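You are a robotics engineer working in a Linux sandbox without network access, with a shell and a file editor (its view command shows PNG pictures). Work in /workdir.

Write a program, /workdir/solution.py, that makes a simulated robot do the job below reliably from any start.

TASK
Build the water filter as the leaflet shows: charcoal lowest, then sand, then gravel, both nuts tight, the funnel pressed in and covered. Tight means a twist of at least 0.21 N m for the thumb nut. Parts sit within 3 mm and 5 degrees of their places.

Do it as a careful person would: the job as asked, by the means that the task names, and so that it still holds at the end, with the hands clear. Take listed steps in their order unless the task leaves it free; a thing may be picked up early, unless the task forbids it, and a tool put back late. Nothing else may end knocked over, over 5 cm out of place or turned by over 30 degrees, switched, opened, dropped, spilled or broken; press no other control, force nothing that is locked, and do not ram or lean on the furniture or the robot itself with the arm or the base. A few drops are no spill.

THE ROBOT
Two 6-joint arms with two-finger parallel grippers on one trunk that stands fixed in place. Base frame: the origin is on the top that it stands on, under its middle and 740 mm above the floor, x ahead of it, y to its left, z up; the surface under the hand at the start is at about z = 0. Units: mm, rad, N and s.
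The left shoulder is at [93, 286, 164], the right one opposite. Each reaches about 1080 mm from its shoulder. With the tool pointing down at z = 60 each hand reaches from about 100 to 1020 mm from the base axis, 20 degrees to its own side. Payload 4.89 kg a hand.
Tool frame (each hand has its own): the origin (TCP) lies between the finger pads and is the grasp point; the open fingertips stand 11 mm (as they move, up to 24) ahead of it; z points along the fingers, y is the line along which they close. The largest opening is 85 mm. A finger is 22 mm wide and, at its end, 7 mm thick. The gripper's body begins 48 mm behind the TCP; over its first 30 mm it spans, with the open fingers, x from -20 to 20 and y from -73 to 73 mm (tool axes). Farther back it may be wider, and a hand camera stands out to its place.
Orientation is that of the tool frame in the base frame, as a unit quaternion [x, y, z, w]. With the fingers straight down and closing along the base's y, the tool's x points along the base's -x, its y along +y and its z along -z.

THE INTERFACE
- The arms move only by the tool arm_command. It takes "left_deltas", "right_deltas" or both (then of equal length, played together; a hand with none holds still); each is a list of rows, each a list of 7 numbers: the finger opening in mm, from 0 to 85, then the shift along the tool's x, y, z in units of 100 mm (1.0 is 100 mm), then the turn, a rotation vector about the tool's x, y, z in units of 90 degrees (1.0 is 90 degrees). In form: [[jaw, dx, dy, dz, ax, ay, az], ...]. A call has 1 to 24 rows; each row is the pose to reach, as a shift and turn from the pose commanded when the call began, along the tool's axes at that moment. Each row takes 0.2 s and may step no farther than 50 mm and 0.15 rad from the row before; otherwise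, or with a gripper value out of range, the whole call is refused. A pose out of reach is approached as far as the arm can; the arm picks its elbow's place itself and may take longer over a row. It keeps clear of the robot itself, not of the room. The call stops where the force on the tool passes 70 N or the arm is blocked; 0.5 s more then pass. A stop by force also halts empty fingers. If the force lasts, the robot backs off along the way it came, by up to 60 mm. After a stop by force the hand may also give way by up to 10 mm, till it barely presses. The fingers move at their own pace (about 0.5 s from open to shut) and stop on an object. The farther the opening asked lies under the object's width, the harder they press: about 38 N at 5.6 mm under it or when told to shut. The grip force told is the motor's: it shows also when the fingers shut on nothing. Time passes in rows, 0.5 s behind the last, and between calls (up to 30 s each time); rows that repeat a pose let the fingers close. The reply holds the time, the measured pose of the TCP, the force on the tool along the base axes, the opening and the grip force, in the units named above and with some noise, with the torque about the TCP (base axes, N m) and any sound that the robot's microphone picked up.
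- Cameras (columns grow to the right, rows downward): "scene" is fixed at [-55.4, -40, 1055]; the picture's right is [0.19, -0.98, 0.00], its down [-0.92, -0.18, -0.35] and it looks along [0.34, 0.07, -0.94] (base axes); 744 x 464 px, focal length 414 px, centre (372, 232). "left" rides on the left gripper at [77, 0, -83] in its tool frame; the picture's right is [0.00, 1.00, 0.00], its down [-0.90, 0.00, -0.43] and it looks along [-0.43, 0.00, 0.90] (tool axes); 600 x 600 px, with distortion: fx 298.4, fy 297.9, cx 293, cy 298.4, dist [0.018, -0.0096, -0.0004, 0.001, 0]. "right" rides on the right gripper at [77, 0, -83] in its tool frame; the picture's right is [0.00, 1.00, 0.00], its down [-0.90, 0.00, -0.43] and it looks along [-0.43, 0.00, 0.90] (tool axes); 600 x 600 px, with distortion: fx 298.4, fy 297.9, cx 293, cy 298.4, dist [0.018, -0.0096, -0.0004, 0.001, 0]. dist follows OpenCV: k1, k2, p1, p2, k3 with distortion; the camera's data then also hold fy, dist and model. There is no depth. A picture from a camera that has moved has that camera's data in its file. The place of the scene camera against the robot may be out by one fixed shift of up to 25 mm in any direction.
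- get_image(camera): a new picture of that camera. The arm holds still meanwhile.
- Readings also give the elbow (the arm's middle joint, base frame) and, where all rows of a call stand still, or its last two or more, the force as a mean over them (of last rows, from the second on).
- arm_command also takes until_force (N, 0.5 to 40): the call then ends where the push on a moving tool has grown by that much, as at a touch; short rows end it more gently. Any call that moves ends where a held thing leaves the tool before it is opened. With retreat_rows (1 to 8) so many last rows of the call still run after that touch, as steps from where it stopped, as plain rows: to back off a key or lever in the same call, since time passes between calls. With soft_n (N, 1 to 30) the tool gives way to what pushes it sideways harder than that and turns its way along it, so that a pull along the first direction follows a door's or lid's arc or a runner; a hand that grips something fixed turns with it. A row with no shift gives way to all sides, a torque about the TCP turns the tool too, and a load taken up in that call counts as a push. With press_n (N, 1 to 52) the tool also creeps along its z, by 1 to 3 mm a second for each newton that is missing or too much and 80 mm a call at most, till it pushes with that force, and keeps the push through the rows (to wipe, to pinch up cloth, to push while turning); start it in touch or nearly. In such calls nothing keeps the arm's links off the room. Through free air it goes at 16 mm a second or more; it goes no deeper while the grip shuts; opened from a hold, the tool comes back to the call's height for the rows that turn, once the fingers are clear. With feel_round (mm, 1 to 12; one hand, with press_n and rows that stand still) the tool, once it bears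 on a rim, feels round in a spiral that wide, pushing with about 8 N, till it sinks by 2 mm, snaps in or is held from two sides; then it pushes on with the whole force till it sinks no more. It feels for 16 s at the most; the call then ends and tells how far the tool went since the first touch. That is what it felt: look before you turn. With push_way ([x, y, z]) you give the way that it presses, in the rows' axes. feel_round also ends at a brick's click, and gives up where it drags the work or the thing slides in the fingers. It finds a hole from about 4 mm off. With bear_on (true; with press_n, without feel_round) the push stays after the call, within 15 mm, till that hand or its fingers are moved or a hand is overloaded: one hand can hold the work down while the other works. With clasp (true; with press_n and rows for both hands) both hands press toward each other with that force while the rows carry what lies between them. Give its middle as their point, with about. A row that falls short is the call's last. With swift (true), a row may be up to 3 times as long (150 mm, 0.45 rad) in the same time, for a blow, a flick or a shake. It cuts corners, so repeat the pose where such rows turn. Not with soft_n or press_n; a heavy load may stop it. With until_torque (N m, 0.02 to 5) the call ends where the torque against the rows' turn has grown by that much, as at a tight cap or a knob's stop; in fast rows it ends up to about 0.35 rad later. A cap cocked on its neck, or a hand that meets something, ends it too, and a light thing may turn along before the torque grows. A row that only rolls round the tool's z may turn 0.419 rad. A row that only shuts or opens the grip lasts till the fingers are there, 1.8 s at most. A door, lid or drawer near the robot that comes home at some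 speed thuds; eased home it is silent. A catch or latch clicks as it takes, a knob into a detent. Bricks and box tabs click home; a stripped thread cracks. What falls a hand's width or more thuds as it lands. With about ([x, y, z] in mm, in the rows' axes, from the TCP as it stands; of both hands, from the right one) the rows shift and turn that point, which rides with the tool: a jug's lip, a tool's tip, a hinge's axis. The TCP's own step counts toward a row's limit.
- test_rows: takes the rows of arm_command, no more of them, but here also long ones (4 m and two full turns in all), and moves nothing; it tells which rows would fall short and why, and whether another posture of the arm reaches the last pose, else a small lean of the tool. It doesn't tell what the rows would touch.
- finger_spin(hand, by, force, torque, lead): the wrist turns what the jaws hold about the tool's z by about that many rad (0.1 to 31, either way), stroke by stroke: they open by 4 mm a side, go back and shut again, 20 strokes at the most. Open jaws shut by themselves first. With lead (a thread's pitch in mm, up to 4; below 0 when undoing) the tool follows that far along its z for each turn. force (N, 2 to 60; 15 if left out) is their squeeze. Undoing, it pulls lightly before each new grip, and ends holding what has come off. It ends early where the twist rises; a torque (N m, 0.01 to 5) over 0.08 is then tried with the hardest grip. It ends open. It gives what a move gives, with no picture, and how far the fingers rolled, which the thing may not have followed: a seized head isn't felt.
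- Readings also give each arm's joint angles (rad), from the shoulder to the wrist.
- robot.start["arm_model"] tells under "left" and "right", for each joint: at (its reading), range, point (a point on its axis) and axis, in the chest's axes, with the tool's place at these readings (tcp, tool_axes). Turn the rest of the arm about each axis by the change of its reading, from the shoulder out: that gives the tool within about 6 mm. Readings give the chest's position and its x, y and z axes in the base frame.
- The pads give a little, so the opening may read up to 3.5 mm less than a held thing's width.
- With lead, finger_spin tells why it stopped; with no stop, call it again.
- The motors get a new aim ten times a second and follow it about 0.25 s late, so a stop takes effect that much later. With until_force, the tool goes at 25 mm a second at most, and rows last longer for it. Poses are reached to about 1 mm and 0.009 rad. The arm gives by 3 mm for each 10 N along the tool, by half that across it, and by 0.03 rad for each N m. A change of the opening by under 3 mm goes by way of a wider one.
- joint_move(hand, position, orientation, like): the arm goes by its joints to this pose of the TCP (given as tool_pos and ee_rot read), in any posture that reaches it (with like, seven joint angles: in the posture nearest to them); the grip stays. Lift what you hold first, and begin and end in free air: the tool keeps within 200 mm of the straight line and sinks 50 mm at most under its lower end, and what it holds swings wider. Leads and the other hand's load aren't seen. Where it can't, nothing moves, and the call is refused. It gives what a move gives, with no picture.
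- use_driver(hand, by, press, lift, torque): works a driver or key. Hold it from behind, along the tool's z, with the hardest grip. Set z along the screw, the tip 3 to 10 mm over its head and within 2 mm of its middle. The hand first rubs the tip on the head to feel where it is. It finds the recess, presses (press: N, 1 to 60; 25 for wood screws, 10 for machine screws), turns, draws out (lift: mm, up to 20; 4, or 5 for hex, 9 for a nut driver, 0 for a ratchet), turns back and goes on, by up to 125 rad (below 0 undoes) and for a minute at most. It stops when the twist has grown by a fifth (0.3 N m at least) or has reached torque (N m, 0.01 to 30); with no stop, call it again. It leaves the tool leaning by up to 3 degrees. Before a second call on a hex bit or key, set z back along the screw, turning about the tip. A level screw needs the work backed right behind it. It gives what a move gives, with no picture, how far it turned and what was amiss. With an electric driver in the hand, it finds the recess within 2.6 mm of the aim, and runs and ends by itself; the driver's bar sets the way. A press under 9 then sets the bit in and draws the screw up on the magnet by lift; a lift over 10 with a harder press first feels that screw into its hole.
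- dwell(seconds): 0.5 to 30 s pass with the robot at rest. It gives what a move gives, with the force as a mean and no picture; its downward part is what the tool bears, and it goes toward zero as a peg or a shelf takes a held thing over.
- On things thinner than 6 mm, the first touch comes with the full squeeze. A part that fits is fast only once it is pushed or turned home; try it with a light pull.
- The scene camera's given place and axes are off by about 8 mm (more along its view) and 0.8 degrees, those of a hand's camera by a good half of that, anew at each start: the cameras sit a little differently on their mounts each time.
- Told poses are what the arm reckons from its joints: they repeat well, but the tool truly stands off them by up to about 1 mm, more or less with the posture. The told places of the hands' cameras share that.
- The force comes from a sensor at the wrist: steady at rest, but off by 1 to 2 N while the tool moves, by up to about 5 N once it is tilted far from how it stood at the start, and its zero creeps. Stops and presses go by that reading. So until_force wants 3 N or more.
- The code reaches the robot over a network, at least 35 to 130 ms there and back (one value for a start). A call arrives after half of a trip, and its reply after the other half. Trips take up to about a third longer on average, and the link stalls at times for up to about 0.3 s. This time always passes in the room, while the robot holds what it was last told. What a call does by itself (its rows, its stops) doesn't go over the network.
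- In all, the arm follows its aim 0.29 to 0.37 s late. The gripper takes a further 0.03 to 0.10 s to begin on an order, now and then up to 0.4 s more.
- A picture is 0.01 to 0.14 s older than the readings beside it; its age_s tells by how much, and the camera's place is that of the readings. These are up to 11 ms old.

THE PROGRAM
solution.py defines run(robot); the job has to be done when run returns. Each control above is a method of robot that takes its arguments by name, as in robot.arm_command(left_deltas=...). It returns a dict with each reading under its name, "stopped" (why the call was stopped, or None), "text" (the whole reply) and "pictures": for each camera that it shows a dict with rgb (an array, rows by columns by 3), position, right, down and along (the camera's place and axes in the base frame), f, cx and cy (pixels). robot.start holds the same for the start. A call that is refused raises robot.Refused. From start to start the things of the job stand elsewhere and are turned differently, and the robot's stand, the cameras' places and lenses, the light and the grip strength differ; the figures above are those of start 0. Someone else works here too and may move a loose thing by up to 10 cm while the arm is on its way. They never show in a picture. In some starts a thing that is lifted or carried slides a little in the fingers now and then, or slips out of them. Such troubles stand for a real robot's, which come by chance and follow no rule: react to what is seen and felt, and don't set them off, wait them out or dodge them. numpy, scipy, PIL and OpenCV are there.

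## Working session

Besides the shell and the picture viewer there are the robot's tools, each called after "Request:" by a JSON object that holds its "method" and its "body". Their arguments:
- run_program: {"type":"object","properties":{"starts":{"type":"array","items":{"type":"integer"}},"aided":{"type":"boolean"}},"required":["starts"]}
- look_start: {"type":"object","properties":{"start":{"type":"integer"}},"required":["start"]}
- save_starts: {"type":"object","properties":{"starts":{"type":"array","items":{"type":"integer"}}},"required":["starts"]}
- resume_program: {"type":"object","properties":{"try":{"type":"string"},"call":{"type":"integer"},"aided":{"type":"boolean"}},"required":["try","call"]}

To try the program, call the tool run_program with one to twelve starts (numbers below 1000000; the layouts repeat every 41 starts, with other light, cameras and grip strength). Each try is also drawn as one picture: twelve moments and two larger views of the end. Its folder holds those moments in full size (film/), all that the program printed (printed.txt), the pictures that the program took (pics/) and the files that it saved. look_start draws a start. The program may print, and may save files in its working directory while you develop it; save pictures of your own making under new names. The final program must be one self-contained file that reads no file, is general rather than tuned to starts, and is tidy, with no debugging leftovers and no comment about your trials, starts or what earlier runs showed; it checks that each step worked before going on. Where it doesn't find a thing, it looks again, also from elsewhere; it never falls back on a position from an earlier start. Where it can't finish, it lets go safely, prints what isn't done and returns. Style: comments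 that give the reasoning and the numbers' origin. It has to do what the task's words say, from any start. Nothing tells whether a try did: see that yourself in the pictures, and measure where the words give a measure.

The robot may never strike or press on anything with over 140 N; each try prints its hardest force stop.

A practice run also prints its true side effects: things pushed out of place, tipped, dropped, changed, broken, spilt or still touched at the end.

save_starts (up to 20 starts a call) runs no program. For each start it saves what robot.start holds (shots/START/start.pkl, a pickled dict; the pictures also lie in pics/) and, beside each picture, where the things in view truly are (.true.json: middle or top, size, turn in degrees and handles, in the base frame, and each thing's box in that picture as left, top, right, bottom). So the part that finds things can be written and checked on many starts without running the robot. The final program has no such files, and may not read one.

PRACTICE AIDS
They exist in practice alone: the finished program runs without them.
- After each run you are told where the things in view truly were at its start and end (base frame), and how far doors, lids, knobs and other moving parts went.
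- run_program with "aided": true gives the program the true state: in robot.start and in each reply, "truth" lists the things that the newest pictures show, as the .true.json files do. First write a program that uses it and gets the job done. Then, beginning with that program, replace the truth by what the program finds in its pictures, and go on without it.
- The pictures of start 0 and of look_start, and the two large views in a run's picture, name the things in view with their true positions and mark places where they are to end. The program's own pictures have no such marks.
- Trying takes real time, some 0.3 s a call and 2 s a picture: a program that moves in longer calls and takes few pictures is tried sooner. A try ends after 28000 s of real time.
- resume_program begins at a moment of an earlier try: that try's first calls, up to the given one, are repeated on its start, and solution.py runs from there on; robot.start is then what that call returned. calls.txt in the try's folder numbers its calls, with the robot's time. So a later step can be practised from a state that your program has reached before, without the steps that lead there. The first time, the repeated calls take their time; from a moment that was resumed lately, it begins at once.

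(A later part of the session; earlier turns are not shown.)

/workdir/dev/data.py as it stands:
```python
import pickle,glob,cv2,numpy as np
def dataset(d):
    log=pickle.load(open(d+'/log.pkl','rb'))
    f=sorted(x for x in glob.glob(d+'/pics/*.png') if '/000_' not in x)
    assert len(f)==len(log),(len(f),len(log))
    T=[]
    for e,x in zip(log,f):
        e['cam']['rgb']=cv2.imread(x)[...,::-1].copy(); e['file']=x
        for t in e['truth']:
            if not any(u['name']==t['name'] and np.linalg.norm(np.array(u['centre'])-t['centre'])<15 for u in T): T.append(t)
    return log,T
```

```bash
cd /workdir; ls; ls src dev runs; cat src/10_geom.py src/20_shapes.py
```

```text
dev
pics
runs
shots
solution.py
src
start0
view
dev:
base.py
build.sh
cam.py
data.py
dims.py
exp1.py
exp2.py
exp3.py
exp4.py
hough.py
kin.py
sheet.py
sol.py
t1.py
t2.py
t3.py
t4.py
t5.py
t6.py
t7.py
tools.py
truth.py

runs:
002_start1
004_start2
005_start2
006_start2
007_start2
008_start35
009_start35
010_start0
010_start12
010_start13
010_start22
010_start25
010_start7
011_start31

src:
10_geom.py
20_shapes.py
30_vision.py
40_robot.py
import itertools
import math
from functools import cached_property, lru_cache

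import cv2
import numpy as np
from scipy import ndimage
from scipy.optimize import least_squares
from scipy.spatial.transform import Rotation

# ---------------------------------------------------------------------------------------------
# Poses are 4 x 4 matrices; lengths are in mm and angles in rad.
# ---------------------------------------------------------------------------------------------

UP = np.array([0.0, 0.0, 1.0])
DEG = math.pi / 180


def pose(position=(0, 0, 0), rotation=None):
    T = np.eye(4)
    T[:3, 3] = position
    if rotation is not None:
        T[:3, :3] = rotation
    return T


def shift(x, y, z):
    return pose((x, y, z))


def turn(x, y, z):
    """The pose that turns by the rotation vector (x, y, z)."""
    return pose(rotation=cv2.Rodrigues(np.array([x, y, z], float))[0])


def inverse(T):
    return pose(-T[:3, :3].T @ T[:3, 3], T[:3, :3].T)


def apply(T, points):
    return np.asarray(points) @ T[:3, :3].T + T[:3, 3]


def rotvec(T):
    return Rotation.from_matrix(T[:3, :3]).as_rotvec()


def twist(v):
    """The pose for a shift v[:3] and a rotation vector v[3:]."""
    return shift(*v[:3]) @ turn(*v[3:])


def norm(v):
    return np.linalg.norm(v, axis=-1)


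def unit(v):
    return v / np.maximum(norm(v), 1e-9)[..., None]


def angle_between(a, b):
    return math.acos(np.clip(unit(np.asarray(a)) @ unit(np.asarray(b)), -1, 1))


def heading(T):
    return math.atan2(T[1, 0], T[0, 0])


def wrap(angle, period=2 * math.pi):
    return (angle + period / 2) % period - period / 2


def swing(a, b):
    """The smallest turn that takes direction a to direction b."""
    axis = np.cross(a, b)
    return turn(*unit(axis) * angle_between(a, b))


def downward(x, y, z, yaw=0.0, lean=0.0):
    """A tool that points down; its camera looks toward yaw, and lean tips the fingers that way."""
    return shift(x, y, z) @ turn(0, 0, yaw) @ turn(0, math.pi - lean, 0)


# ---------------------------------------------------------------------------------------------
# Solids. Each gives a signed distance (for hiding and collisions), points on its skin, and the
# edges that a camera sees as rows of (point, tangent, normal of one face, normal of the other).
# ---------------------------------------------------------------------------------------------

def spaced(a, b, step):
    n = max(1, round(float(norm(np.subtract(b, a))) / step))
    return np.linspace(a, b, 2 * n + 1)[1::2]


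def circle(radius, z, normals=((0, 1), (0, 1)), at=(0, 0)):
    """A circular edge; the faces' normals are given as (radial, axial)."""
    a = np.linspace(0, 2 * math.pi, max(14, round(radius * 1.6)), endpoint=False)
    out = np.stack([np.cos(a), np.sin(a), 0 * a], 1)
    faces = [out * radial + UP * axial for radial, axial in normals]
    return np.stack([out * radius + (*at, z), np.cross(UP, out), *faces], 1)


class Box:
    def __init__(self, low, high, frame=np.eye(4), step=5.0):
        self.half = (np.array(high, float) - low) / 2
        self.frame = frame @ pose(self.half + low)
        self.back = inverse(self.frame)
        self.step = step

    def distance(self, points):
        q = np.abs(apply(self.back, points)) - self.half
        return norm(np.maximum(q, 0)) + np.minimum(q.max(-1), 0)

    def skin(self):
        axes = [np.linspace(-h, h, math.ceil(2 * h / self.step) + 1) for h in self.half]
        grid = np.stack(np.meshgrid(*axes), -1).reshape(-1, 3)
        return apply(self.frame, grid[(np.abs(grid) > self.half - 1e-6).any(1)])

    def edges(self, faces=(1, -1)):
        """The rims of the top (1) and bottom (-1) faces."""
        rows = []
        for up, (i, j), side in itertools.product(faces, ((0, 1), (1, 0)), (1, -1)):
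            along, out = np.eye(3)[i], np.eye(3)[j] * side
            middle = (out + UP * up) * self.half
            for p in spaced(middle - along * self.half, middle + along * self.half, self.step):
                rows.append([p, along, out, UP * up])
        rows = np.array(rows) @ self.frame[:3, :3].T
        rows[:, 0] += self.frame[:3, 3]
        return rows


class Lathe:
    """A turned solid. The profile runs (radius, z) outward along the foot and back over the top."""
    GRAIN = 0.25

    def __init__(self, profile, at=(0, 0)):
        self.profile = np.array(profile, float)
        self.at = np.array([*at, 0.0])
        run = unit(np.roll(self.profile, -1, 0) - self.profile)
        self.normals = np.stack([run[:, 1], -run[:, 0]], 1)
        self.low = np.array([0, self.profile[:, 1].min() - 3])
        self.high = self.profile.max(0) + 3
        solid = np.zeros(((self.high - self.low) / self.GRAIN + 2).astype(int)[::-1], np.uint8)
        cv2.fillPoly(solid, [np.round((self.profile - self.low) / self.GRAIN).astype(np.int32)], 1)
        outside, inside = (ndimage.distance_transform_edt(m) for m in (1 - solid, solid))
        self.table = self.GRAIN * (outside - np.maximum(inside - 1, 0))

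    def distance(self, points):
        p = points - self.at
        q = np.stack([np.hypot(p[..., 0], p[..., 1]), p[..., 2]], -1)
        near = np.clip(q, self.low, self.high)
        cell = np.round((near - self.low) / self.GRAIN).astype(int)
        return self.table[cell[..., 1], cell[..., 0]] + norm(q - near)

    def skin(self):
        rings = [p for a, b in zip(self.profile, np.roll(self.profile, -1, 0))
                 for p in (a, *spaced(a, b, 6.0)) if p[0] > 2]
        return np.concatenate([circle(r, z)[:, 0] for r, z in rings]) + self.at

    def edges(self, *corners):
        """The circles at these corners of the profile."""
        return np.concatenate([circle(*self.profile[i], self.normals[[i - 1, i]], self.at[:2])
                               for i in corners])

    def flanks(self, *sides):
        """Rows of (x, y, radius, z, radial normal, axial normal) along these sides of the profile."""
        return np.array([[*self.at[:2], *p, *self.normals[i]] for i in sides
                         for p in spaced(self.profile[i], self.profile[i + 1], 4.0)])


class Shape:
    """Solids with the edges and round flanks by which a camera knows them. period is the turn
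    about z after which it looks the same, 0 for a round thing."""

    def __init__(self, solids, edges=(), flanks=(), period=2 * math.pi):
        self.solids, self.period = solids, period
        self.edges = np.concatenate([np.zeros((0, 4, 3)), *edges]).astype(np.float32)
        self.flanks = np.concatenate([np.zeros((0, 6)), *flanks]).astype(np.float32)
        self.skin = np.concatenate([s.skin() for s in solids])
        self.middle = (self.skin.min(0) + self.skin.max(0)) / 2
        self.reach = float(norm(self.skin - self.middle).max())
        # Twelve points well inside the outline of the first solid, at which its hue is read.
        body = solids[0].skin()
        body = body[np.random.default_rng(1).choice(len(body), 6, replace=False)] - body.mean(0)
        self.core = (solids[0].skin().mean(0) + 0.75 * np.vstack([body, -body])).astype(np.float32)

    def distance(self, points):
        return np.min([s.distance(points) for s in self.solids], 0)

    def outline(self, eyes, stride=1):
        """Points, tangents and whether they face the eye, each (eyes, points), in the shape's frame."""
        eyes = eyes.astype(np.float32)
        p, t, first, second = self.edges[::stride].transpose(1, 0, 2)
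        facing = np.maximum(eyes @ first.T - (p * first).sum(1), eyes @ second.T - (p * second).sum(1))
        points = [np.broadcast_to(p, (len(eyes), *p.shape))]
        tangents = [np.broadcast_to(t, points[0].shape)]
        seen = [facing > 0]
        if len(self.flanks):
            x, y, r, z, radial, axial = self.flanks[::stride].T
            dx, dy = eyes[:, :1] - x, eyes[:, 1:2] - y
            away = np.hypot(dx, dy) + 1e-6
            # On a flank's outline the line of sight grazes the surface.
            cos = (r - axial / radial * (eyes[:, 2:] - z)) / away
            sin = np.sqrt(np.maximum(1 - cos * cos, 0))
            for s in (sin, -sin):
                ux, uy = (dx * cos - dy * s) / away, (dy * cos + dx * s) / away
                points.append(np.stack([x + r * ux, y + r * uy, z + 0 * ux], -1))
                tangents.append(np.stack([-axial * ux, -axial * uy, radial + 0 * ux], -1))
                seen.append(np.abs(cos) < 0.9)
        return tuple(np.concatenate(v, 1) for v in (points, tangents, seen))

    def hides(self, points, eye):
        """Which of the points lie behind this shape; all in the shape's frame."""
        way = unit(eye - points)
        middle = ((self.middle - points) * way).sum(1)
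        near = (norm(points + way * middle[:, None] - self.middle) < self.reach) & (middle > -self.reach)
        hidden = np.zeros(len(points), bool)
        if near.any():
            steps = np.arange(-self.reach, self.reach, 2.5) + middle[near, None]
            steps = np.clip(steps, 1.5, norm(eye - points[near])[:, None] - 30)
            probes = points[near, None] + way[near, None] * steps[..., None]
            hidden[near] = (self.distance(probes) < -0.3).any(1)
        return hidden


def turned(profile, corners, sides, *marks):
    body = Lathe(profile)
    return Shape([body], [body.edges(*corners), *marks], [body.flanks(*sides)], period=0)


# The parts' measures, taken from close pictures and the jaws' readings. A part's frame has its
# origin in the middle of its foot and z along its axis; a plate's x runs along its length.
ROD_X, ROD_TOP = 56.0, 223.0
CUP = turned([(0, 0), (27, 0), (27, 52), (24.5, 52), (24.5, 3), (0, 3)], (1, 2, 3), (1,))
CARTRIDGE = turned([(0, 8), (12.5, 8), (12.5, 0), (26, 0), (26, 36), (12, 36), (12, 42), (0, 43)],
                   (2, 3, 4, 6), (3,), circle(6.8, 43.3))
SLEEVE = turned([(4.6, 0), (10, 0), (10, 108.5), (4.6, 108.5)], (0, 1, 2, 3), (1,))
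NUT = turned([(4.1, 0), (8, 0), (8, 5), (15, 5), (15, 15), (4.1, 15)], (0, 1, 3, 4, 5), (3,))
FUNNEL = turned([(7.5, 0), (12, 0), (12, 9), (15.5, 9), (15.5, 12), (29, 32), (29, 52), (25.7, 52),
                 (25.7, 33), (7.5, 12)], (1, 3, 5, 6, 7), (1, 4, 5))
LID = turned([(0, 0), (25, 0), (25, 8), (29.5, 8), (29.5, 12), (8, 12), (8, 27), (0, 27)],
             (1, 3, 4, 6), (5,))


def plate(bottom, top, bosses, edges):
    slab = Box((-72, -27, bottom), (72, 27, top))
    holes = [circle(4.6, z, ((0, up), (0, up)), (x, 0))
             for x in (-ROD_X, ROD_X) for z, up in ((top, 1), (bottom, -1))]
    return Shape([slab, *bosses], [slab.edges(), *holes, *edges], period=math.pi)


NIPPLE = Lathe([(0, 0), (10, 0), (10, 9), (11.5, 17), (11.5, 22.5), (0, 24)])
COLLAR = Lathe([(12.8, 0), (16, 0), (16, 18.3), (12.8, 18.3)])
SPOUT_PLATE = plate(9, 17, [NIPPLE],
                    [NIPPLE.edges(1, 4), circle(6.8, 24.3), circle(6, 0, ((0, -1), (0, -1)))])
TOP_PLATE = plate(0, 8, [COLLAR], [COLLAR.edges(0, 2, 3)])

SOLE = Box((-80, -50, 0), (80, 50, 12))
RING = Lathe([(28.2, 12), (31.8, 12), (31.8, 18), (28.2, 18)])
RODS = [Lathe([(0, 12), (9, 12), (9, 80), (3.9, 80), (3.9, 220), (3, ROD_TOP), (0, ROD_TOP)], (x, 0))
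        for x in (-ROD_X, ROD_X)]
STAND = Shape([SOLE, RING, *RODS],
              [SOLE.edges(), RING.edges(2, 3), *(r.edges(2, 5) for r in RODS)],
              [r.flanks(1, 3) for r in RODS], period=math.pi)

# The parts holder is a board with two rails and a ring; the leaflet is an A3 card that leans back.
BOARD = Box((-95, -120, 0), (95, 120, 5), step=8.0)
RAILS = [Box((x - 4, -110, 5), (x + 4, 30, 17)) for x in (-34, 34)]
SOCKET = Lathe([(12.5, 5), (16.5, 5), (16.5, 17), (12.5, 17)], (53, 85))
HOLDER = Shape([BOARD, *RAILS, SOCKET], [b.edges((1,)) for b in (BOARD, *RAILS)])
CARD = Box((-210, 0, -2), (210, 297, 0), turn(63 * DEG, 0, 0), step=12.0)
LEAFLET = Shape([CARD, Box((-200, 5, 0), (200, 193, 3), step=16.0)], [CARD.edges((1,))])


def tip_reach(opening):
    """How far the fingertips stand ahead of the TCP: they swing on 57.5 mm links, from 11 to 24."""
    return 11 - 43.6 + math.sqrt(57.5 ** 2 - (opening / 2 - 5) ** 2)


def bar(a, b, thickness, width):
    """A link of the gripper between two (y, z) points."""
    length = math.dist(a, b)
    frame = shift(0, *a) @ turn(math.atan2(b[1] - a[1], b[0] - a[0]), 0, 0)
    return Box((-width / 2, 0, -thickness / 2), (width / 2, length, thickness / 2), frame, 12.0)


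WRIST = Lathe([(0, -190), (39, -190), (39, -95), (0, -95)])
HOUSING = [WRIST, Box((-20, -40, -100), (20, 40, -48), step=12.0),
           Box((-57, -16, -120), (-33, 16, -77), step=12.0),
           Box((63, -14, -114), (93, 14, -77), step=12.0),
           Box((0, -10, -6), (34, 10, 6), shift(36, 0, -120) @ turn(0, -25 * DEG, 0), 12.0)]


@lru_cache(None)
def gripper(opening):
    """The hand in its tool frame, from the robot's description and pictures by the other hand."""
    y, z = opening / 2, tip_reach(opening)
    knee = (57 + 10 * (opening / 85) ** 2, -67 - 14 * opening / 85)
    solids = list(HOUSING)
    for s in (1, -1):
        solids += [bar((s * (y + 4.5), z - 12), (s * (y + 4.5), z), 9, 22),
                   bar((s * (y + 7.5), z - 42), (s * (y + 7.5), z - 12), 15, 22),
                   bar((s * (y + 9), z - 39), (s * 13, -74), 12, 39),
                   bar((s * (y + 24), z - 40), (s * knee[0], knee[1]), 13, 29)]
    return Shape(solids)
```

```bash
cd /workdir; cat src/30_vision.py
```

```text
# ---------------------------------------------------------------------------------------------
# Vision: a shape's edges are projected into the hand cameras' pictures and laid on their edges.
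# ---------------------------------------------------------------------------------------------

# Tints are log(red / green) and log(blue / green), which shadows leave alone. These are the
# parts' tints less that of the wooden table, so that a camera's colour cast drops out.
WOOD, GREY, RED, BLUE, YELLOW = range(5)
TINTS = np.array([(0, 0), (-0.16, 0.23), (0.9, 0.15), (-0.45, 0.7), (0.03, -0.4)], np.float32)


def tint(rgb):
    level = np.log(rgb + 8)
    return level[..., ::2] - level[..., 1:2]


def camera_pose(picture):
    axes = np.stack([picture['right'], picture['down'], picture['along']], 1)
    return pose(picture['position'], Rotation.from_matrix(axes).as_matrix())


class Lens:
    """A hand camera. 'told' is its given place on the tool, 'mount' the calibrated one."""

    def __init__(self, picture, tool):
        self.told = inverse(tool) @ camera_pose(picture)
        self.focal = np.array([picture['f'], picture.get('fy', picture['f'])], np.float32)
        self.centre = np.array([picture['cx'], picture['cy']], np.float32)
        self.size = picture['rgb'].shape[1::-1]
        K = np.array([[self.focal[0], 0, self.centre[0]], [0, self.focal[1], self.centre[1]], [0, 0, 1]])
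        dist = np.array(picture.get('dist', np.zeros(5)), float)
        self.maps = cv2.initUndistortRectifyMap(K, dist, None, K, self.size, cv2.CV_32FC1)
        self.woods = []
        self.remount(self.told)

    def remount(self, mount):
        self.mount, self.masks = mount, {}

    def pixels(self, points):
        """Pixels of points in the camera's frame."""
        return points[..., :2] / np.maximum(points[..., 2:], 1) * self.focal + self.centre

    def clear(self, opening):
        """The pixels that the hand itself does not cover."""
        if opening not in self.masks:
            clear = np.zeros(self.size[::-1], np.uint8)
            clear[2:-2, 2:-2] = 1
            for solid in gripper(opening).solids:
                points = apply(inverse(self.mount), solid.skin())
                points = points[points[:, 2] > 20]
                if len(points) > 2:
                    cv2.fillConvexPoly(clear, cv2.convexHull(self.pixels(points).astype(np.int32)), 0)
            self.masks[opening] = cv2.erode(clear, np.ones((7, 7), np.uint8)) > 0
        return self.masks[opening]


class View:
    """One picture, freed of distortion, with the tool's pose when it was taken."""

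    def __init__(self, lens, picture, opening):
        self.lens, self.opening = lens, round(opening)
        self.tool = camera_pose(picture) @ inverse(lens.told)
        raw = np.asarray(picture['rgb'], np.float32)
        rgb = cv2.remap(raw, *lens.maps, cv2.INTER_CUBIC, borderMode=cv2.BORDER_REPLICATE)
        self.rgb = cv2.GaussianBlur(np.clip(rgb, 0, 255), (0, 0), 0.6)
        tints = tint(self.rgb[::6, ::6]).reshape(-1, 2)
        warm = tints[np.abs(tints[:, 0] - tints[:, 1] - 0.6) < 0.3]
        if len(warm) > 0.15 * len(tints):
            lens.woods.append(np.median(warm, 0))

    @cached_property
    def hues(self):
        """For each pixel, the nearest of the TINTS."""
        tints = tint(cv2.GaussianBlur(self.rgb, (0, 0), 1.0)) - np.median(self.lens.woods, 0)
        return np.argmin([np.square(tints - t).sum(2) for t in TINTS], 0).astype(np.uint8)

    @cached_property
    def sharp(self):
        """Edge directions as doubled angles: length 1 at a clear edge, 0 where there is none."""
        level = np.log(cv2.GaussianBlur(self.rgb, (0, 0), 0.6) + 20)
        gradient = (cv2.Sobel(level, -1, 1, 0) + 1j * cv2.Sobel(level, -1, 0, 1)) / 8
        square = (gradient ** 2).mean(2)
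        parts = (square.real, square.imag, (np.abs(gradient) ** 2).mean(2))
        real, imag, power = (cv2.GaussianBlur(p, (0, 0), 0.7) for p in parts)
        # Wood grain and shadows change by under 3 % a pixel; a part's edge changes by more.
        return ((real + 1j * imag) / (power + 0.03 ** 2)).astype(np.complex64)

    @cached_property
    def soft(self):
        """The same, spread over some pixels for a coarse search."""
        field = 1.5 * ndimage.gaussian_filter(self.sharp, 2.5)
        return field / np.maximum(np.abs(field), 1)

    @property
    def clear(self):
        return self.lens.clear(self.opening)

    @property
    def camera(self):
        return self.tool @ self.lens.mount

    def pixels(self, points):
        return self.lens.pixels(apply(inverse(self.camera), points))

    def cells(self, pixels):
        column, row = (np.clip(pixels[..., i] + 0.5, 0, self.lens.size[i] - 1).astype(np.intp)
                       for i in (0, 1))
        return row, column

    def shows(self, points):
        return self.clear[self.cells(self.pixels(points))]

    def colours(self, points):
        return self.rgb[self.cells(self.pixels(points))]


class Thing:
    """A shape at a pose. 'score' is the share of its visible edges that the pictures bore out."""

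    def __init__(self, shape, where, score=0.0):
        self.shape, self.pose, self.score = shape, where, score

    @property
    def middle(self):
        return apply(self.pose, self.shape.middle)

    @property
    def tilt(self):
        return angle_between(self.pose[:3, 2], UP)

    def skin(self):
        return apply(self.pose, self.shape.skin)

    def distance(self, points):
        return self.shape.distance(apply(inverse(self.pose), points))


def rough_scores(shape, hue, poses, views, soft=False):
    """How well the shape's edges and hue agree with the views, at each of many poses."""
    stride = max(1, (len(shape.edges) + 2 * len(shape.flanks)) // 50)
    total, count = np.zeros((2, len(poses)))
    for view, first in itertools.product(views, range(0, len(poses), 4000)):
        placed = (inverse(view.camera) @ poses[first:first + 4000]).astype(np.float32)
        rotations, origins = placed[:, :3, :3].transpose(0, 2, 1), placed[:, None, :3, 3]
        cells = view.cells(view.lens.pixels(shape.core @ rotations + origins))
        clear = view.clear[cells]
        shown = clear.mean(1) > 0.6
        share = ((view.hues[cells] == hue) & clear).sum(1) / np.maximum(clear.sum(1), 1)
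        count[first:first + 4000] += shown
        worth = np.flatnonzero(shown & (share > 0.3))
        rotations, origins = rotations[worth], origins[worth]
        points, tangents, facing = shape.outline(-(rotations @ origins.transpose(0, 2, 1))[..., 0], stride)
        points, tangents = points @ rotations + origins, tangents @ rotations
        run = tangents[..., :2] * points[..., 2:] - points[..., :2] * tangents[..., 2:]
        run = run[..., 0] + 1j * run[..., 1]
        cells = view.cells(view.lens.pixels(points))
        agree = -((view.soft if soft else view.sharp)[cells] * run.conj() / (run + 1e-6)).real
        counted = facing & view.clear[cells]
        agree = (agree * counted).sum(1) / np.maximum(counted.sum(1), 0.7 * facing.sum(1) + 1)
        total[first + worth] += agree * np.minimum(share[worth] + 0.3, 1)
    # The extra half view keeps a place that few views show from winning by luck.
    return total / (count + 0.5)


def visible_edges(thing, view, others):
    """The thing's edge points and tangents, in its own frame, that nothing hides in this view."""
    eye = view.camera[:3, 3]
    points, tangents, seen = (v[0] for v in thing.shape.outline(apply(inverse(thing.pose), eye)[None]))
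    world = apply(thing.pose, points)
    pixels = view.pixels(world)
    seen = seen & ((pixels > 5) & (pixels < np.subtract(view.lens.size, 6))).all(1)
    for cover in (thing, Thing(gripper(view.opening), view.tool), *others):
        back = inverse(cover.pose)
        seen[seen] = ~cover.shape.hides(apply(back, world[seen]), apply(back, eye))
    return points[seen], tangents[seen]


def match_edges(where, points, tangents, view, span):
    """For each edge point: the direction across the edge in the picture, how many pixels that way
    the picture's edge lies, and how clear it is."""
    to_camera = inverse(view.camera) @ where
    p, t = apply(to_camera, points), tangents @ to_camera[:3, :3].T
    along = unit(t[:, :2] * p[:, 2:] - p[:, :2] * t[:, 2:])
    across = along[:, ::-1] * (1, -1)
    steps = np.arange(-span - 1, span + 1.01, 0.5)
    line = view.lens.pixels(p)[:, None] + across[:, None] * steps[:, None]
    strips = [cv2.remap(view.rgb, (line + along[:, None] * side).astype(np.float32), None,
                        cv2.INTER_LINEAR, borderMode=cv2.BORDER_REPLICATE) for side in (-1, 0, 1)]
    profile = sum(strips) / 3
    slope = norm(profile[:, 2:] - profile[:, :-2]) / math.sqrt(3)
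    sideways = norm(strips[2] - strips[0])[:, 2:-2] / (2 * math.sqrt(3))
    before, here, after = slope[:, :-2], slope[:, 1:-1], slope[:, 2:]
    contrast = np.maximum(here - sideways, 0) / (profile[:, 2:-2].mean(2) + 30)
    clearness = contrast ** 2 / (contrast ** 2 + 0.035 ** 2) * ((here >= before) & (here > after))
    best = (clearness * np.exp(-(steps[2:-2] / span) ** 2)).argmax(1)
    pick = np.arange(len(p)), best
    bend = np.minimum(before[pick] + after[pick] - 2 * here[pick], -1e-3)
    offset = steps[2:-2][best] + np.clip(0.25 * (before[pick] - after[pick]) / bend, -0.25, 0.25)
    return across, offset, clearness[pick]


def edge_motion(where, points, across, view):
    """How many pixels each point moves across its edge with a twist of the thing."""
    to_camera = inverse(view.camera) @ where
    p = apply(to_camera, points)
    pull = across * view.lens.focal / p[:, 2:]
    pull = np.column_stack([pull, -(pull * p[:, :2]).sum(1) / p[:, 2]]) @ to_camera[:3, :3]
    return np.hstack([pull, np.cross(points, pull)])


def fit(thing, views, slack, others=(), spans=(3, 2, 1.5), riders=()):
    """The thing moved onto the pictures' edges. slack is how far it may plausibly be off, as a
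    twist in its own frame; spans are the widths of the search, in pixels, round by round.
    others may hide it; riders move with it and lend it their edges."""
    where = thing.pose
    stiffness = 1 / (np.square(slack) + 1e-10)
    edges = []
    for view in views:
        points, tangents = [], []
        for member in (thing, *riders):
            p, t = visible_edges(member, view, [o for o in (thing, *riders, *others) if o is not member])
            ride = inverse(thing.pose) @ member.pose
            points.append(apply(ride, p))
            tangents.append(t @ ride[:3, :3].T)
        if sum(map(len, points)) >= 15:
            edges.append((view, np.concatenate(points), np.concatenate(tangents)))
    agreement = []
    for span in np.repeat(spans, 3):
        drift = inverse(thing.pose) @ where
        H, g = np.diag(stiffness), -stiffness * np.append(drift[:3, 3], rotvec(drift))
        agreement = []
        for view, points, tangents in edges:
            across, offset, clearness = match_edges(where, points, tangents, view, span)
            J = edge_motion(where, points, across, view)
            weight = 2 * clearness / (1 + (offset / (0.4 * span)) ** 2)
            H, g = H + J.T @ (J * weight[:, None]), g + J.T @ (weight * offset)
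            # A few edge points agree by chance, so a scrap of the thing counts for less.
            agreement.append(np.sum(clearness * np.exp(-(offset / 1.2) ** 2)) / (len(points) + 8))
        where = where @ twist(np.linalg.solve(H, g))
    # An arm or an unknown thing may hide it in some views, so the worst third does not count.
    best = sorted(agreement)[len(agreement) // 3:]
    return Thing(thing.shape, where, float(np.mean(best)) if best else 0.0)


def twists(vectors):
    poses = np.tile(np.eye(4), (len(vectors), 1, 1))
    poses[:, :3, 3], poses[:, :3, :3] = vectors[:, :3], Rotation.from_rotvec(vectors[:, 3:]).as_matrix()
    return poses


def anneal(shape, hue, poses, views, slack):
    """The best pose near these, by rounds of ever smaller random twists about the middle."""
    dice = np.random.default_rng(0)
    for scale in (1.0, 0.8, 0.6, 0.45, 0.3, 0.2):
        steps = pose(shape.middle) @ twists(dice.normal(size=(400, 6)) * slack * scale) @ pose(-shape.middle)
        poses = np.concatenate([poses, poses[dice.integers(len(poses), size=400)] @ steps])
        poses = poses[np.argsort(-rough_scores(shape, hue, poses, views, soft=scale > 0.7))[:12]]
    return poses[0]


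def resting(shape, tilts, grounds=(0,)):
    """Poses in which the shape rests at these tilts, its middle over the origin. The headings lie
    so close that its ends move 9 mm from one to the next."""
    poses = []
    for tilt, ground in itertools.product(tilts, grounds):
        tipped = turn(tilt * DEG, 0, 0)
        x, y, _ = apply(tipped, shape.middle)
        tipped = shift(-x, -y, ground - apply(tipped, shape.skin)[:, 2].min()) @ tipped
        period = shape.period if tilt % 180 == 0 else 2 * math.pi
        count = max(1, math.ceil(period * shape.reach / 9))
        poses += [turn(0, 0, period * k / count) @ tipped for k in range(count)]
    return np.array(poses)


def search(shape, hue, attitudes, places, views, slack, others=(), tries=6):
    """Likely poses of the shape, best first, from trying each attitude at each place."""
    middles = places + UP * np.mean(attitudes[:, 2, :3] @ shape.middle + attitudes[:, 2, 3])
    if shape in (STAND, LEAFLET):
        middles = places + UP * apply(attitudes[0], shape.core.mean(0))[2]
    shown, matched = np.zeros((2, len(places)))
    for view in views:
        near_hue = cv2.dilate((view.hues == hue).astype(np.uint8), np.ones((25, 25), np.uint8))
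        shown += view.shows(middles)
        matched += view.shows(middles) * near_hue[view.cells(view.pixels(middles))]
    places = places[matched > 0.55 * shown]
    poses = np.tile(attitudes.astype(np.float32), (len(places), 1, 1, 1))
    poses[..., :3, 3] += places[:, None]
    poses = poses.reshape(-1, 4, 4)
    for other in others:
        poses = poses[other.distance(poses[:, :3, :3] @ shape.core.mean(0) + poses[:, :3, 3]) > 3]
    scores = rough_scores(shape, hue, poses, views, soft=True)
    poses = poses[np.argsort(-scores)[:min(5000, np.sum(scores > 0.05))]].astype(float)
    found = []
    for _ in range(tries):
        if not len(poses):
            break
        middles = poses[:, :3, :3] @ shape.middle + poses[:, :3, 3]
        alike = (norm(middles - middles[0]) < 0.3 * shape.reach + 8) & (poses[:, :3, 2] @ poses[0, :3, 2] > 0.85)
        if shape.period:
            alike &= np.abs(poses[:, :3, 0] @ poses[0, :3, 0]) > 0.95
        seen = [view for view in views if view.shows(apply(poses[0], shape.core)).mean() > 0.5]
        thing = Thing(shape, anneal(shape, hue, poses[alike][:12], seen, slack))
        thing = fit(thing, seen, np.multiply(slack, 0.5), others)
        thing.score *= min(hue_share(thing, hue, seen) + 0.4, 1)
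        found.append(thing)
        poses = poses[~alike]
    kept = []
    for thing in sorted(found, key=lambda t: -t.score):
        if not any(overlap(thing, other) for other in (*kept, *others)):
            kept.append(thing)
    return kept


def hue_share(thing, hue, views):
    core = apply(thing.pose, thing.shape.core)
    hues = [view.hues[view.cells(view.pixels(core))][view.shows(core)] for view in views]
    return float(np.sum(np.concatenate([[], *hues]) == hue) / max(sum(map(len, hues)), 1))


def overlap(a, b):
    """Whether two things would have to pass through each other."""
    if norm(a.middle - b.middle) > a.shape.reach + b.shape.reach:
        return False
    return norm(a.middle - b.middle) < 14 or min(np.mean(a.distance(b.skin()) > -2),
                                                 np.mean(b.distance(a.skin()) > -2)) < 0.97


def grid(low, high, step):
    """Places on the table that cover a rectangle."""
    lines = [np.arange(a, b + step / 2, step) for a, b in zip(low, high)]
    return np.stack(np.meshgrid(*lines, [0.0], indexing='ij'), -1).reshape(-1, 3)


def calibrate(things, views):
    """Moves each camera's mount, and the things along the table, till all views agree.
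    things are (thing, hue) and stand on the table."""
    lenses = list({view.lens: None for view in views})
    sightings = []
    for (k, (thing, hue)), view in itertools.product(enumerate(things), views):
        if not view.shows(apply(thing.pose, thing.shape.core)).all():
            continue
        # The given mounts are off by some 5 mm and half a degree: up to 14 mm on the table.
        poses = np.array([pose(p) @ thing.pose for p in grid((-14, -14), (14, 14), 2)])
        guess = poses[rough_scores(thing.shape, hue, poses, [view]).argmax()]
        slack = (3, 3, 3, 0.01, 0.01, 0.04) if thing.shape is STAND else (3, 3, 1, 0, 0, 0)
        seen = fit(Thing(thing.shape, guess), [view], slack)
        if seen.score > 0.33:
            points, tangents = visible_edges(seen, view, ())
            across, offset, clearness = match_edges(seen.pose, points, tangents, view, 1.5)
            aim = (view.pixels(apply(seen.pose, points)) * across).sum(1) + offset
            sightings.append((k, view, points, across, aim, np.sqrt(clearness)))

    def unpack(x):
        """The unknowns are scaled so that 5 is a usual error for each."""
        moves, slides = x[:6 * len(lenses)].reshape(-1, 6), x[6 * len(lenses):].reshape(-1, 3)
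        for lens, move in zip(lenses, moves):
            lens.remount(lens.told @ twist(move * (1, 1, 1, 0.002, 0.002, 0.002)))
        return [t.pose @ twist((dx, dy, 0, 0, 0, a / 100)) for (t, _), (dx, dy, a) in zip(things, slides)]

    def errors(x):
        poses = unpack(x)
        return np.concatenate([x / 5] + [
            weight * ((view.pixels(apply(poses[k], points)) * across).sum(1) - aim)
            for k, view, points, across, aim, weight in sightings])

    x = np.zeros(6 * len(lenses) + 3 * len(things))
    for loss in ('soft_l1', 'cauchy'):
        x = least_squares(errors, x, loss=loss, f_scale=0.5, max_nfev=20).x
    for (thing, _), where in zip(things, unpack(x)):
        thing.pose = where
    return x, errors(x), sightings
```

```bash
cd /workdir; cat src/40_robot.py; cat dev/tools.py; cat dev/t5.py; cat dev/build.sh
```

```text
# ---------------------------------------------------------------------------------------------
# The arms' geometry. Link lengths are those of robot.start["arm_model"]; the links' girths were
# taken from pictures. Joint angles are the six that move, in the order of the readings.
# ---------------------------------------------------------------------------------------------

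UPPER_ARM, FOREARM, WRIST_LINK, HAND_LENGTH, SIDE_STEP = 425.0, 392.0, 100.0, 242.0, 134.0
MAST = np.array([[0, 0, 0, 0, 0, 50, 48.0], [-15, 0, 100, -166, 0, 800, 28.0]])


def capsule_distance(points, capsules):
    """From each point to the nearest of the capsules, given as rows of (end, end, radius)."""
    start, run = capsules[:, :3], capsules[:, 3:6] - capsules[:, :3]
    offset = points[:, None] - start
    along = np.clip((offset * run).sum(-1) / (run * run).sum(-1), 0, 1)
    return (norm(offset - along[..., None] * run) - capsules[:, 6]).min(1)


def beads(capsules):
    """Points along the capsules, 25 mm apart at most, and the radius at each."""
    counts = (norm(capsules[:, 3:6] - capsules[:, :3]) // 25 + 2).astype(int)
    points = [np.linspace(c[:3], c[3:6], n) for c, n in zip(capsules, counts)]
    return np.concatenate(points), np.repeat(capsules[:, 6], counts)


class Linkage:
    """One arm. side is 1 for the left and -1 for the right: they mirror each other."""

    def __init__(self, model, chest, side):
        self.side = side
        self.base = np.add(chest, model['point'][0])
        self.limits = np.delete(model['range'], 2, 0)

    def _plane(self, swivel):
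        """The level direction in which the arm reaches, and the one to which its hand is set off."""
        cos, sin = math.cos(swivel), math.sin(swivel)
        return np.array([cos, -self.side * sin, 0]), np.array([-sin, -self.side * cos, 0])

    def joints(self, tool):
        """The joint angles for a tool pose, or None where the arm can't take it with room to spare."""
        fingers = tool[:3, 2]
        wrist = tool[:3, 3] - HAND_LENGTH * fingers - self.base
        away = math.hypot(*wrist[:2])
        if away < SIDE_STEP + 20:
            return None
        swivel = -self.side * math.atan2(wrist[1], wrist[0]) - math.asin(SIDE_STEP / away)
        ahead, inward = self._plane(swivel)
        link = unit(np.cross(inward, fingers)) * self.side
        out, up = (wrist - WRIST_LINK * link) @ np.array([ahead, UP]).T
        bend = (out ** 2 + up ** 2 - UPPER_ARM ** 2 - FOREARM ** 2) / (2 * UPPER_ARM * FOREARM)
        if abs(bend) > 0.96:
            return None
        elbow = math.acos(bend)
        shoulder = math.atan2(out, up) - math.atan2(FOREARM * math.sin(elbow), UPPER_ARM + FOREARM * bend)
        nod = shoulder + elbow + math.pi / 2 - math.atan2(link @ ahead, link[2])
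        wag = math.acos(np.clip(fingers @ inward, -1, 1))
        roll = self.side * math.atan2(np.cross(link, tool[:3, 0]) @ fingers, -link @ tool[:3, 0])
        angles = np.array([swivel, shoulder, elbow, nod, wag, roll])
        room = np.minimum(angles - self.limits[:, 0], self.limits[:, 1] - angles)
        # With the fingers along the shoulder's axis two joints line up, and the wrist would whirl.
        return angles if room.min() > 0.08 and math.sin(wag) > 0.35 else None

    def _chain(self, angles):
        swivel, shoulder, elbow, nod, wag, _ = angles
        ahead, inward = self._plane(swivel)
        upper, fore, link = (ahead * math.sin(a) + UP * math.cos(a) for a in
                             (shoulder, shoulder + elbow, shoulder + elbow + math.pi / 2 - nod))
        fingers = np.cross(link, inward) * self.side * math.sin(wag) + inward * math.cos(wag)
        return inward, upper, fore, link, fingers

    def tool(self, angles):
        inward, upper, fore, link, fingers = self._chain(angles)
        place = (self.base + UPPER_ARM * upper + FOREARM * fore + SIDE_STEP * inward
                 + WRIST_LINK * link + HAND_LENGTH * fingers)
        axes = np.stack([-link, np.cross(fingers, -link), fingers], 1)
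        return pose(place, axes) @ turn(0, 0, -self.side * angles[5])

    def capsules(self, angles):
        """Rows 0 to 3 are the base and upper arm, 4 and 5 the forearm, 6 and 7 the wrist."""
        inward, upper, fore, link, fingers = self._chain(angles)
        base, elbow = self.base, self.base + UPPER_ARM * upper
        end = elbow + FOREARM * fore
        knuckle = end + SIDE_STEP * inward
        wrist = knuckle + WRIST_LINK * link
        return np.array([np.r_[a, b, r] for a, b, r in (
            (base - 160 * UP, base + 20 * UP, 62),
            (base + 38 * inward, base + 158 * inward, 60),
            (base + 138 * inward, elbow + 138 * inward, 50),
            (elbow + 27 * inward, elbow + 147 * inward, 55),
            (elbow + 7 * inward, end + 7 * inward, 40),
            (end - 13 * inward, knuckle, 40),
            (knuckle - 10 * link, wrist + 10 * link, 40),
            (wrist - 20 * fingers, wrist + 100 * fingers, 40))])


import sys; sys.path.insert(0,'/workdir/dev')
import pickle,glob,time,re,json,os
from sol import *
from data import dataset
from sheet import sheet
SH={'filter stand':STAND,'steel cup':CUP,'spacer sleeve':SLEEVE,'spout plate':SPOUT_PLATE,'top plate':TOP_PLATE,'charcoal cartridge':CARTRIDGE,'sand cartridge':CARTRIDGE,'gravel cartridge':CARTRIDGE,'funnel lid':LID,'thumb nut':NUT,'funnel':FUNNEL,'parts holder':HOLDER,'leaflet':LEAFLET}
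def lenses(start):
    d=pickle.load(open(f'/workdir/shots/{start}/start.pkl','rb')); L={}
    for h in ('left','right'):
        L[h]=Lens(d['pictures'][h],pose(d[h+'_tool_pos'],Rotation.from_matrix(np.array(d['arm_model'][h]['tool_axes']).T).as_matrix()))
    return L
def load_set(d):
    log,T=dataset(d); L=lenses(int(d.split('start')[-1]))
    V=[View(L[e['hand']],e['cam'],85) for e in log]
    for v,e in zip(V,log): v.tag=e['tag']; v.hand=e['hand']
    return L,V,T
def tpose(t):
    s=SH[t['name']]
    if t['name']=='leaflet': return shift(*t['centre'][:2],0)@turn(0,0,t['yaw']*DEG)@shift(0,-96,0)
    return shift(*t['centre'][:2],t['centre'][2]-t['size'][2]/2 if t['tilt'] else t['foot_top_z'][0])@turn(0,0,t['yaw']*DEG)
def crop(view,things,centre,size,px=300,others=()):
    c=view.pixels(np.array(centre,float)); d=apply(inverse(view.camera),np.array(centre,float))[2]
    s=px/(size*298/d)
    M=np.array([[s,0,px/2-s*c[0]],[0,s,px/2-s*c[1]]])
    im=cv2.warpAffine(view.rgb,M,(px,px),flags=cv2.INTER_CUBIC)
    im=(255*np.clip(im/np.percentile(im,99.5),0,1)**0.8).astype(np.uint8)
    for t in things:
        p,_=visible_edges(t,view,others)
        for q in view.pixels(apply(t.pose,p)):
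            q=M@[*q,1]; cv2.circle(im,(int(round(q[0])),int(round(q[1]))),1,(0,255,0),-1)
    return im
from tools import *
np.set_printoptions(precision=2,suppress=True,linewidth=200)
def resting(shape,tilts,period,round_=True,ground=(0,)):
    out=[]
    for tilt in tilts:
        n=1 if round_ and tilt in (0,180) else math.ceil(period*shape.reach/9)
        R=turn(tilt*DEG,0,0); low=apply(R,shape.skin)[:,2].min(); m=apply(R,shape.middle)
        out+=[turn(0,0,period*k/n)@shift(-m[0],-m[1],g-low)@R for k in range(n) for g in ground]
    return np.array(out)
PI=math.pi
for d in sys.argv[1:]:
    L,V,T=load_set(d); S=[v for v in V if v.tag=='survey']
    places=grid((-20,-560),(660,640),7)
    def rep(nm,F,t0):
        print(nm,round(time.time()-t0,1),'s')
        for f in F:
            t=min(T,key=lambda t:np.hypot(*(f.middle[:2]-t['centre'][:2])))
            print('     %.2f'%f.score,t['name'],(f.middle-t['centre']).round(1),'tilt',round(f.tilt/DEG),t['tilt'],'yaw',round(wrap(heading(f.pose)-t['yaw']*DEG,PI)/DEG) if f.shape in(STAND,SPOUT_PLATE,TOP_PLATE) else '')
    flat=(4,4,0,0,0,0)
    t0=time.time(); st=search(STAND,GREY,resting(STAND,[0],PI,False),grid((100,-200),(450,200),7),S,(4,4,0,0,0,0.04),tries=3); rep('stand',st,t0)
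    t0=time.time(); c1=search(CARTRIDGE,YELLOW,resting(CARTRIDGE,[0],PI),places,S,flat,st[:1],tries=2); rep('sand',c1,t0)
    t0=time.time(); c2=search(CARTRIDGE,GREY,resting(CARTRIDGE,[0],PI),places,S,flat,st[:1],tries=5); rep('grey',c2,t0)
    marks=[(st[0],GREY),(c1[0],YELLOW),(c2[0],GREY),(c2[1],GREY)]
    for k in range(2):
        t0=time.time(); x,e,si=calibrate(marks,S); print('cal',round(time.time()-t0,1),len(si),x[:12])
    known=st[:1]
    free=(4,4,2,0.03,0.03,0)
    for nm,sh,hue,att,sl,n,tr in (('sand',CARTRIDGE,YELLOW,resting(CARTRIDGE,[0],PI),free,1,2),('grey',CARTRIDGE,GREY,resting(CARTRIDGE,[0],PI),free,2,5),
        ('top',TOP_PLATE,BLUE,resting(TOP_PLATE,[0],PI,False,(0,14)),(4,4,4,0.2,0.08,0.05),1,2),('funnel',FUNNEL,RED,resting(FUNNEL,[0,61],2*PI),(4,4,3,0.1,0.1,0.1),1,2),
        ('nut',NUT,YELLOW,resting(NUT,[0],PI),free,2,4),('spout',SPOUT_PLATE,GREY,resting(SPOUT_PLATE,[0],PI,False,(0,8)),(4,4,4,0.2,0.08,0.05),1,5),
        ('sleeve',SLEEVE,GREY,resting(SLEEVE,[0],PI,True,(5,)),free,2,6),('lid',LID,GREY,resting(LID,[0],PI),free,1,4),('cup',CUP,GREY,resting(CUP,[0],PI),free,1,4)):
        t0=time.time(); F=search(sh,hue,att,places,S,sl,known,tr); rep(nm,F,t0); known=known+F[:n]
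#!/bin/bash
cd /workdir; cat src/*.py > dev/sol.py
```

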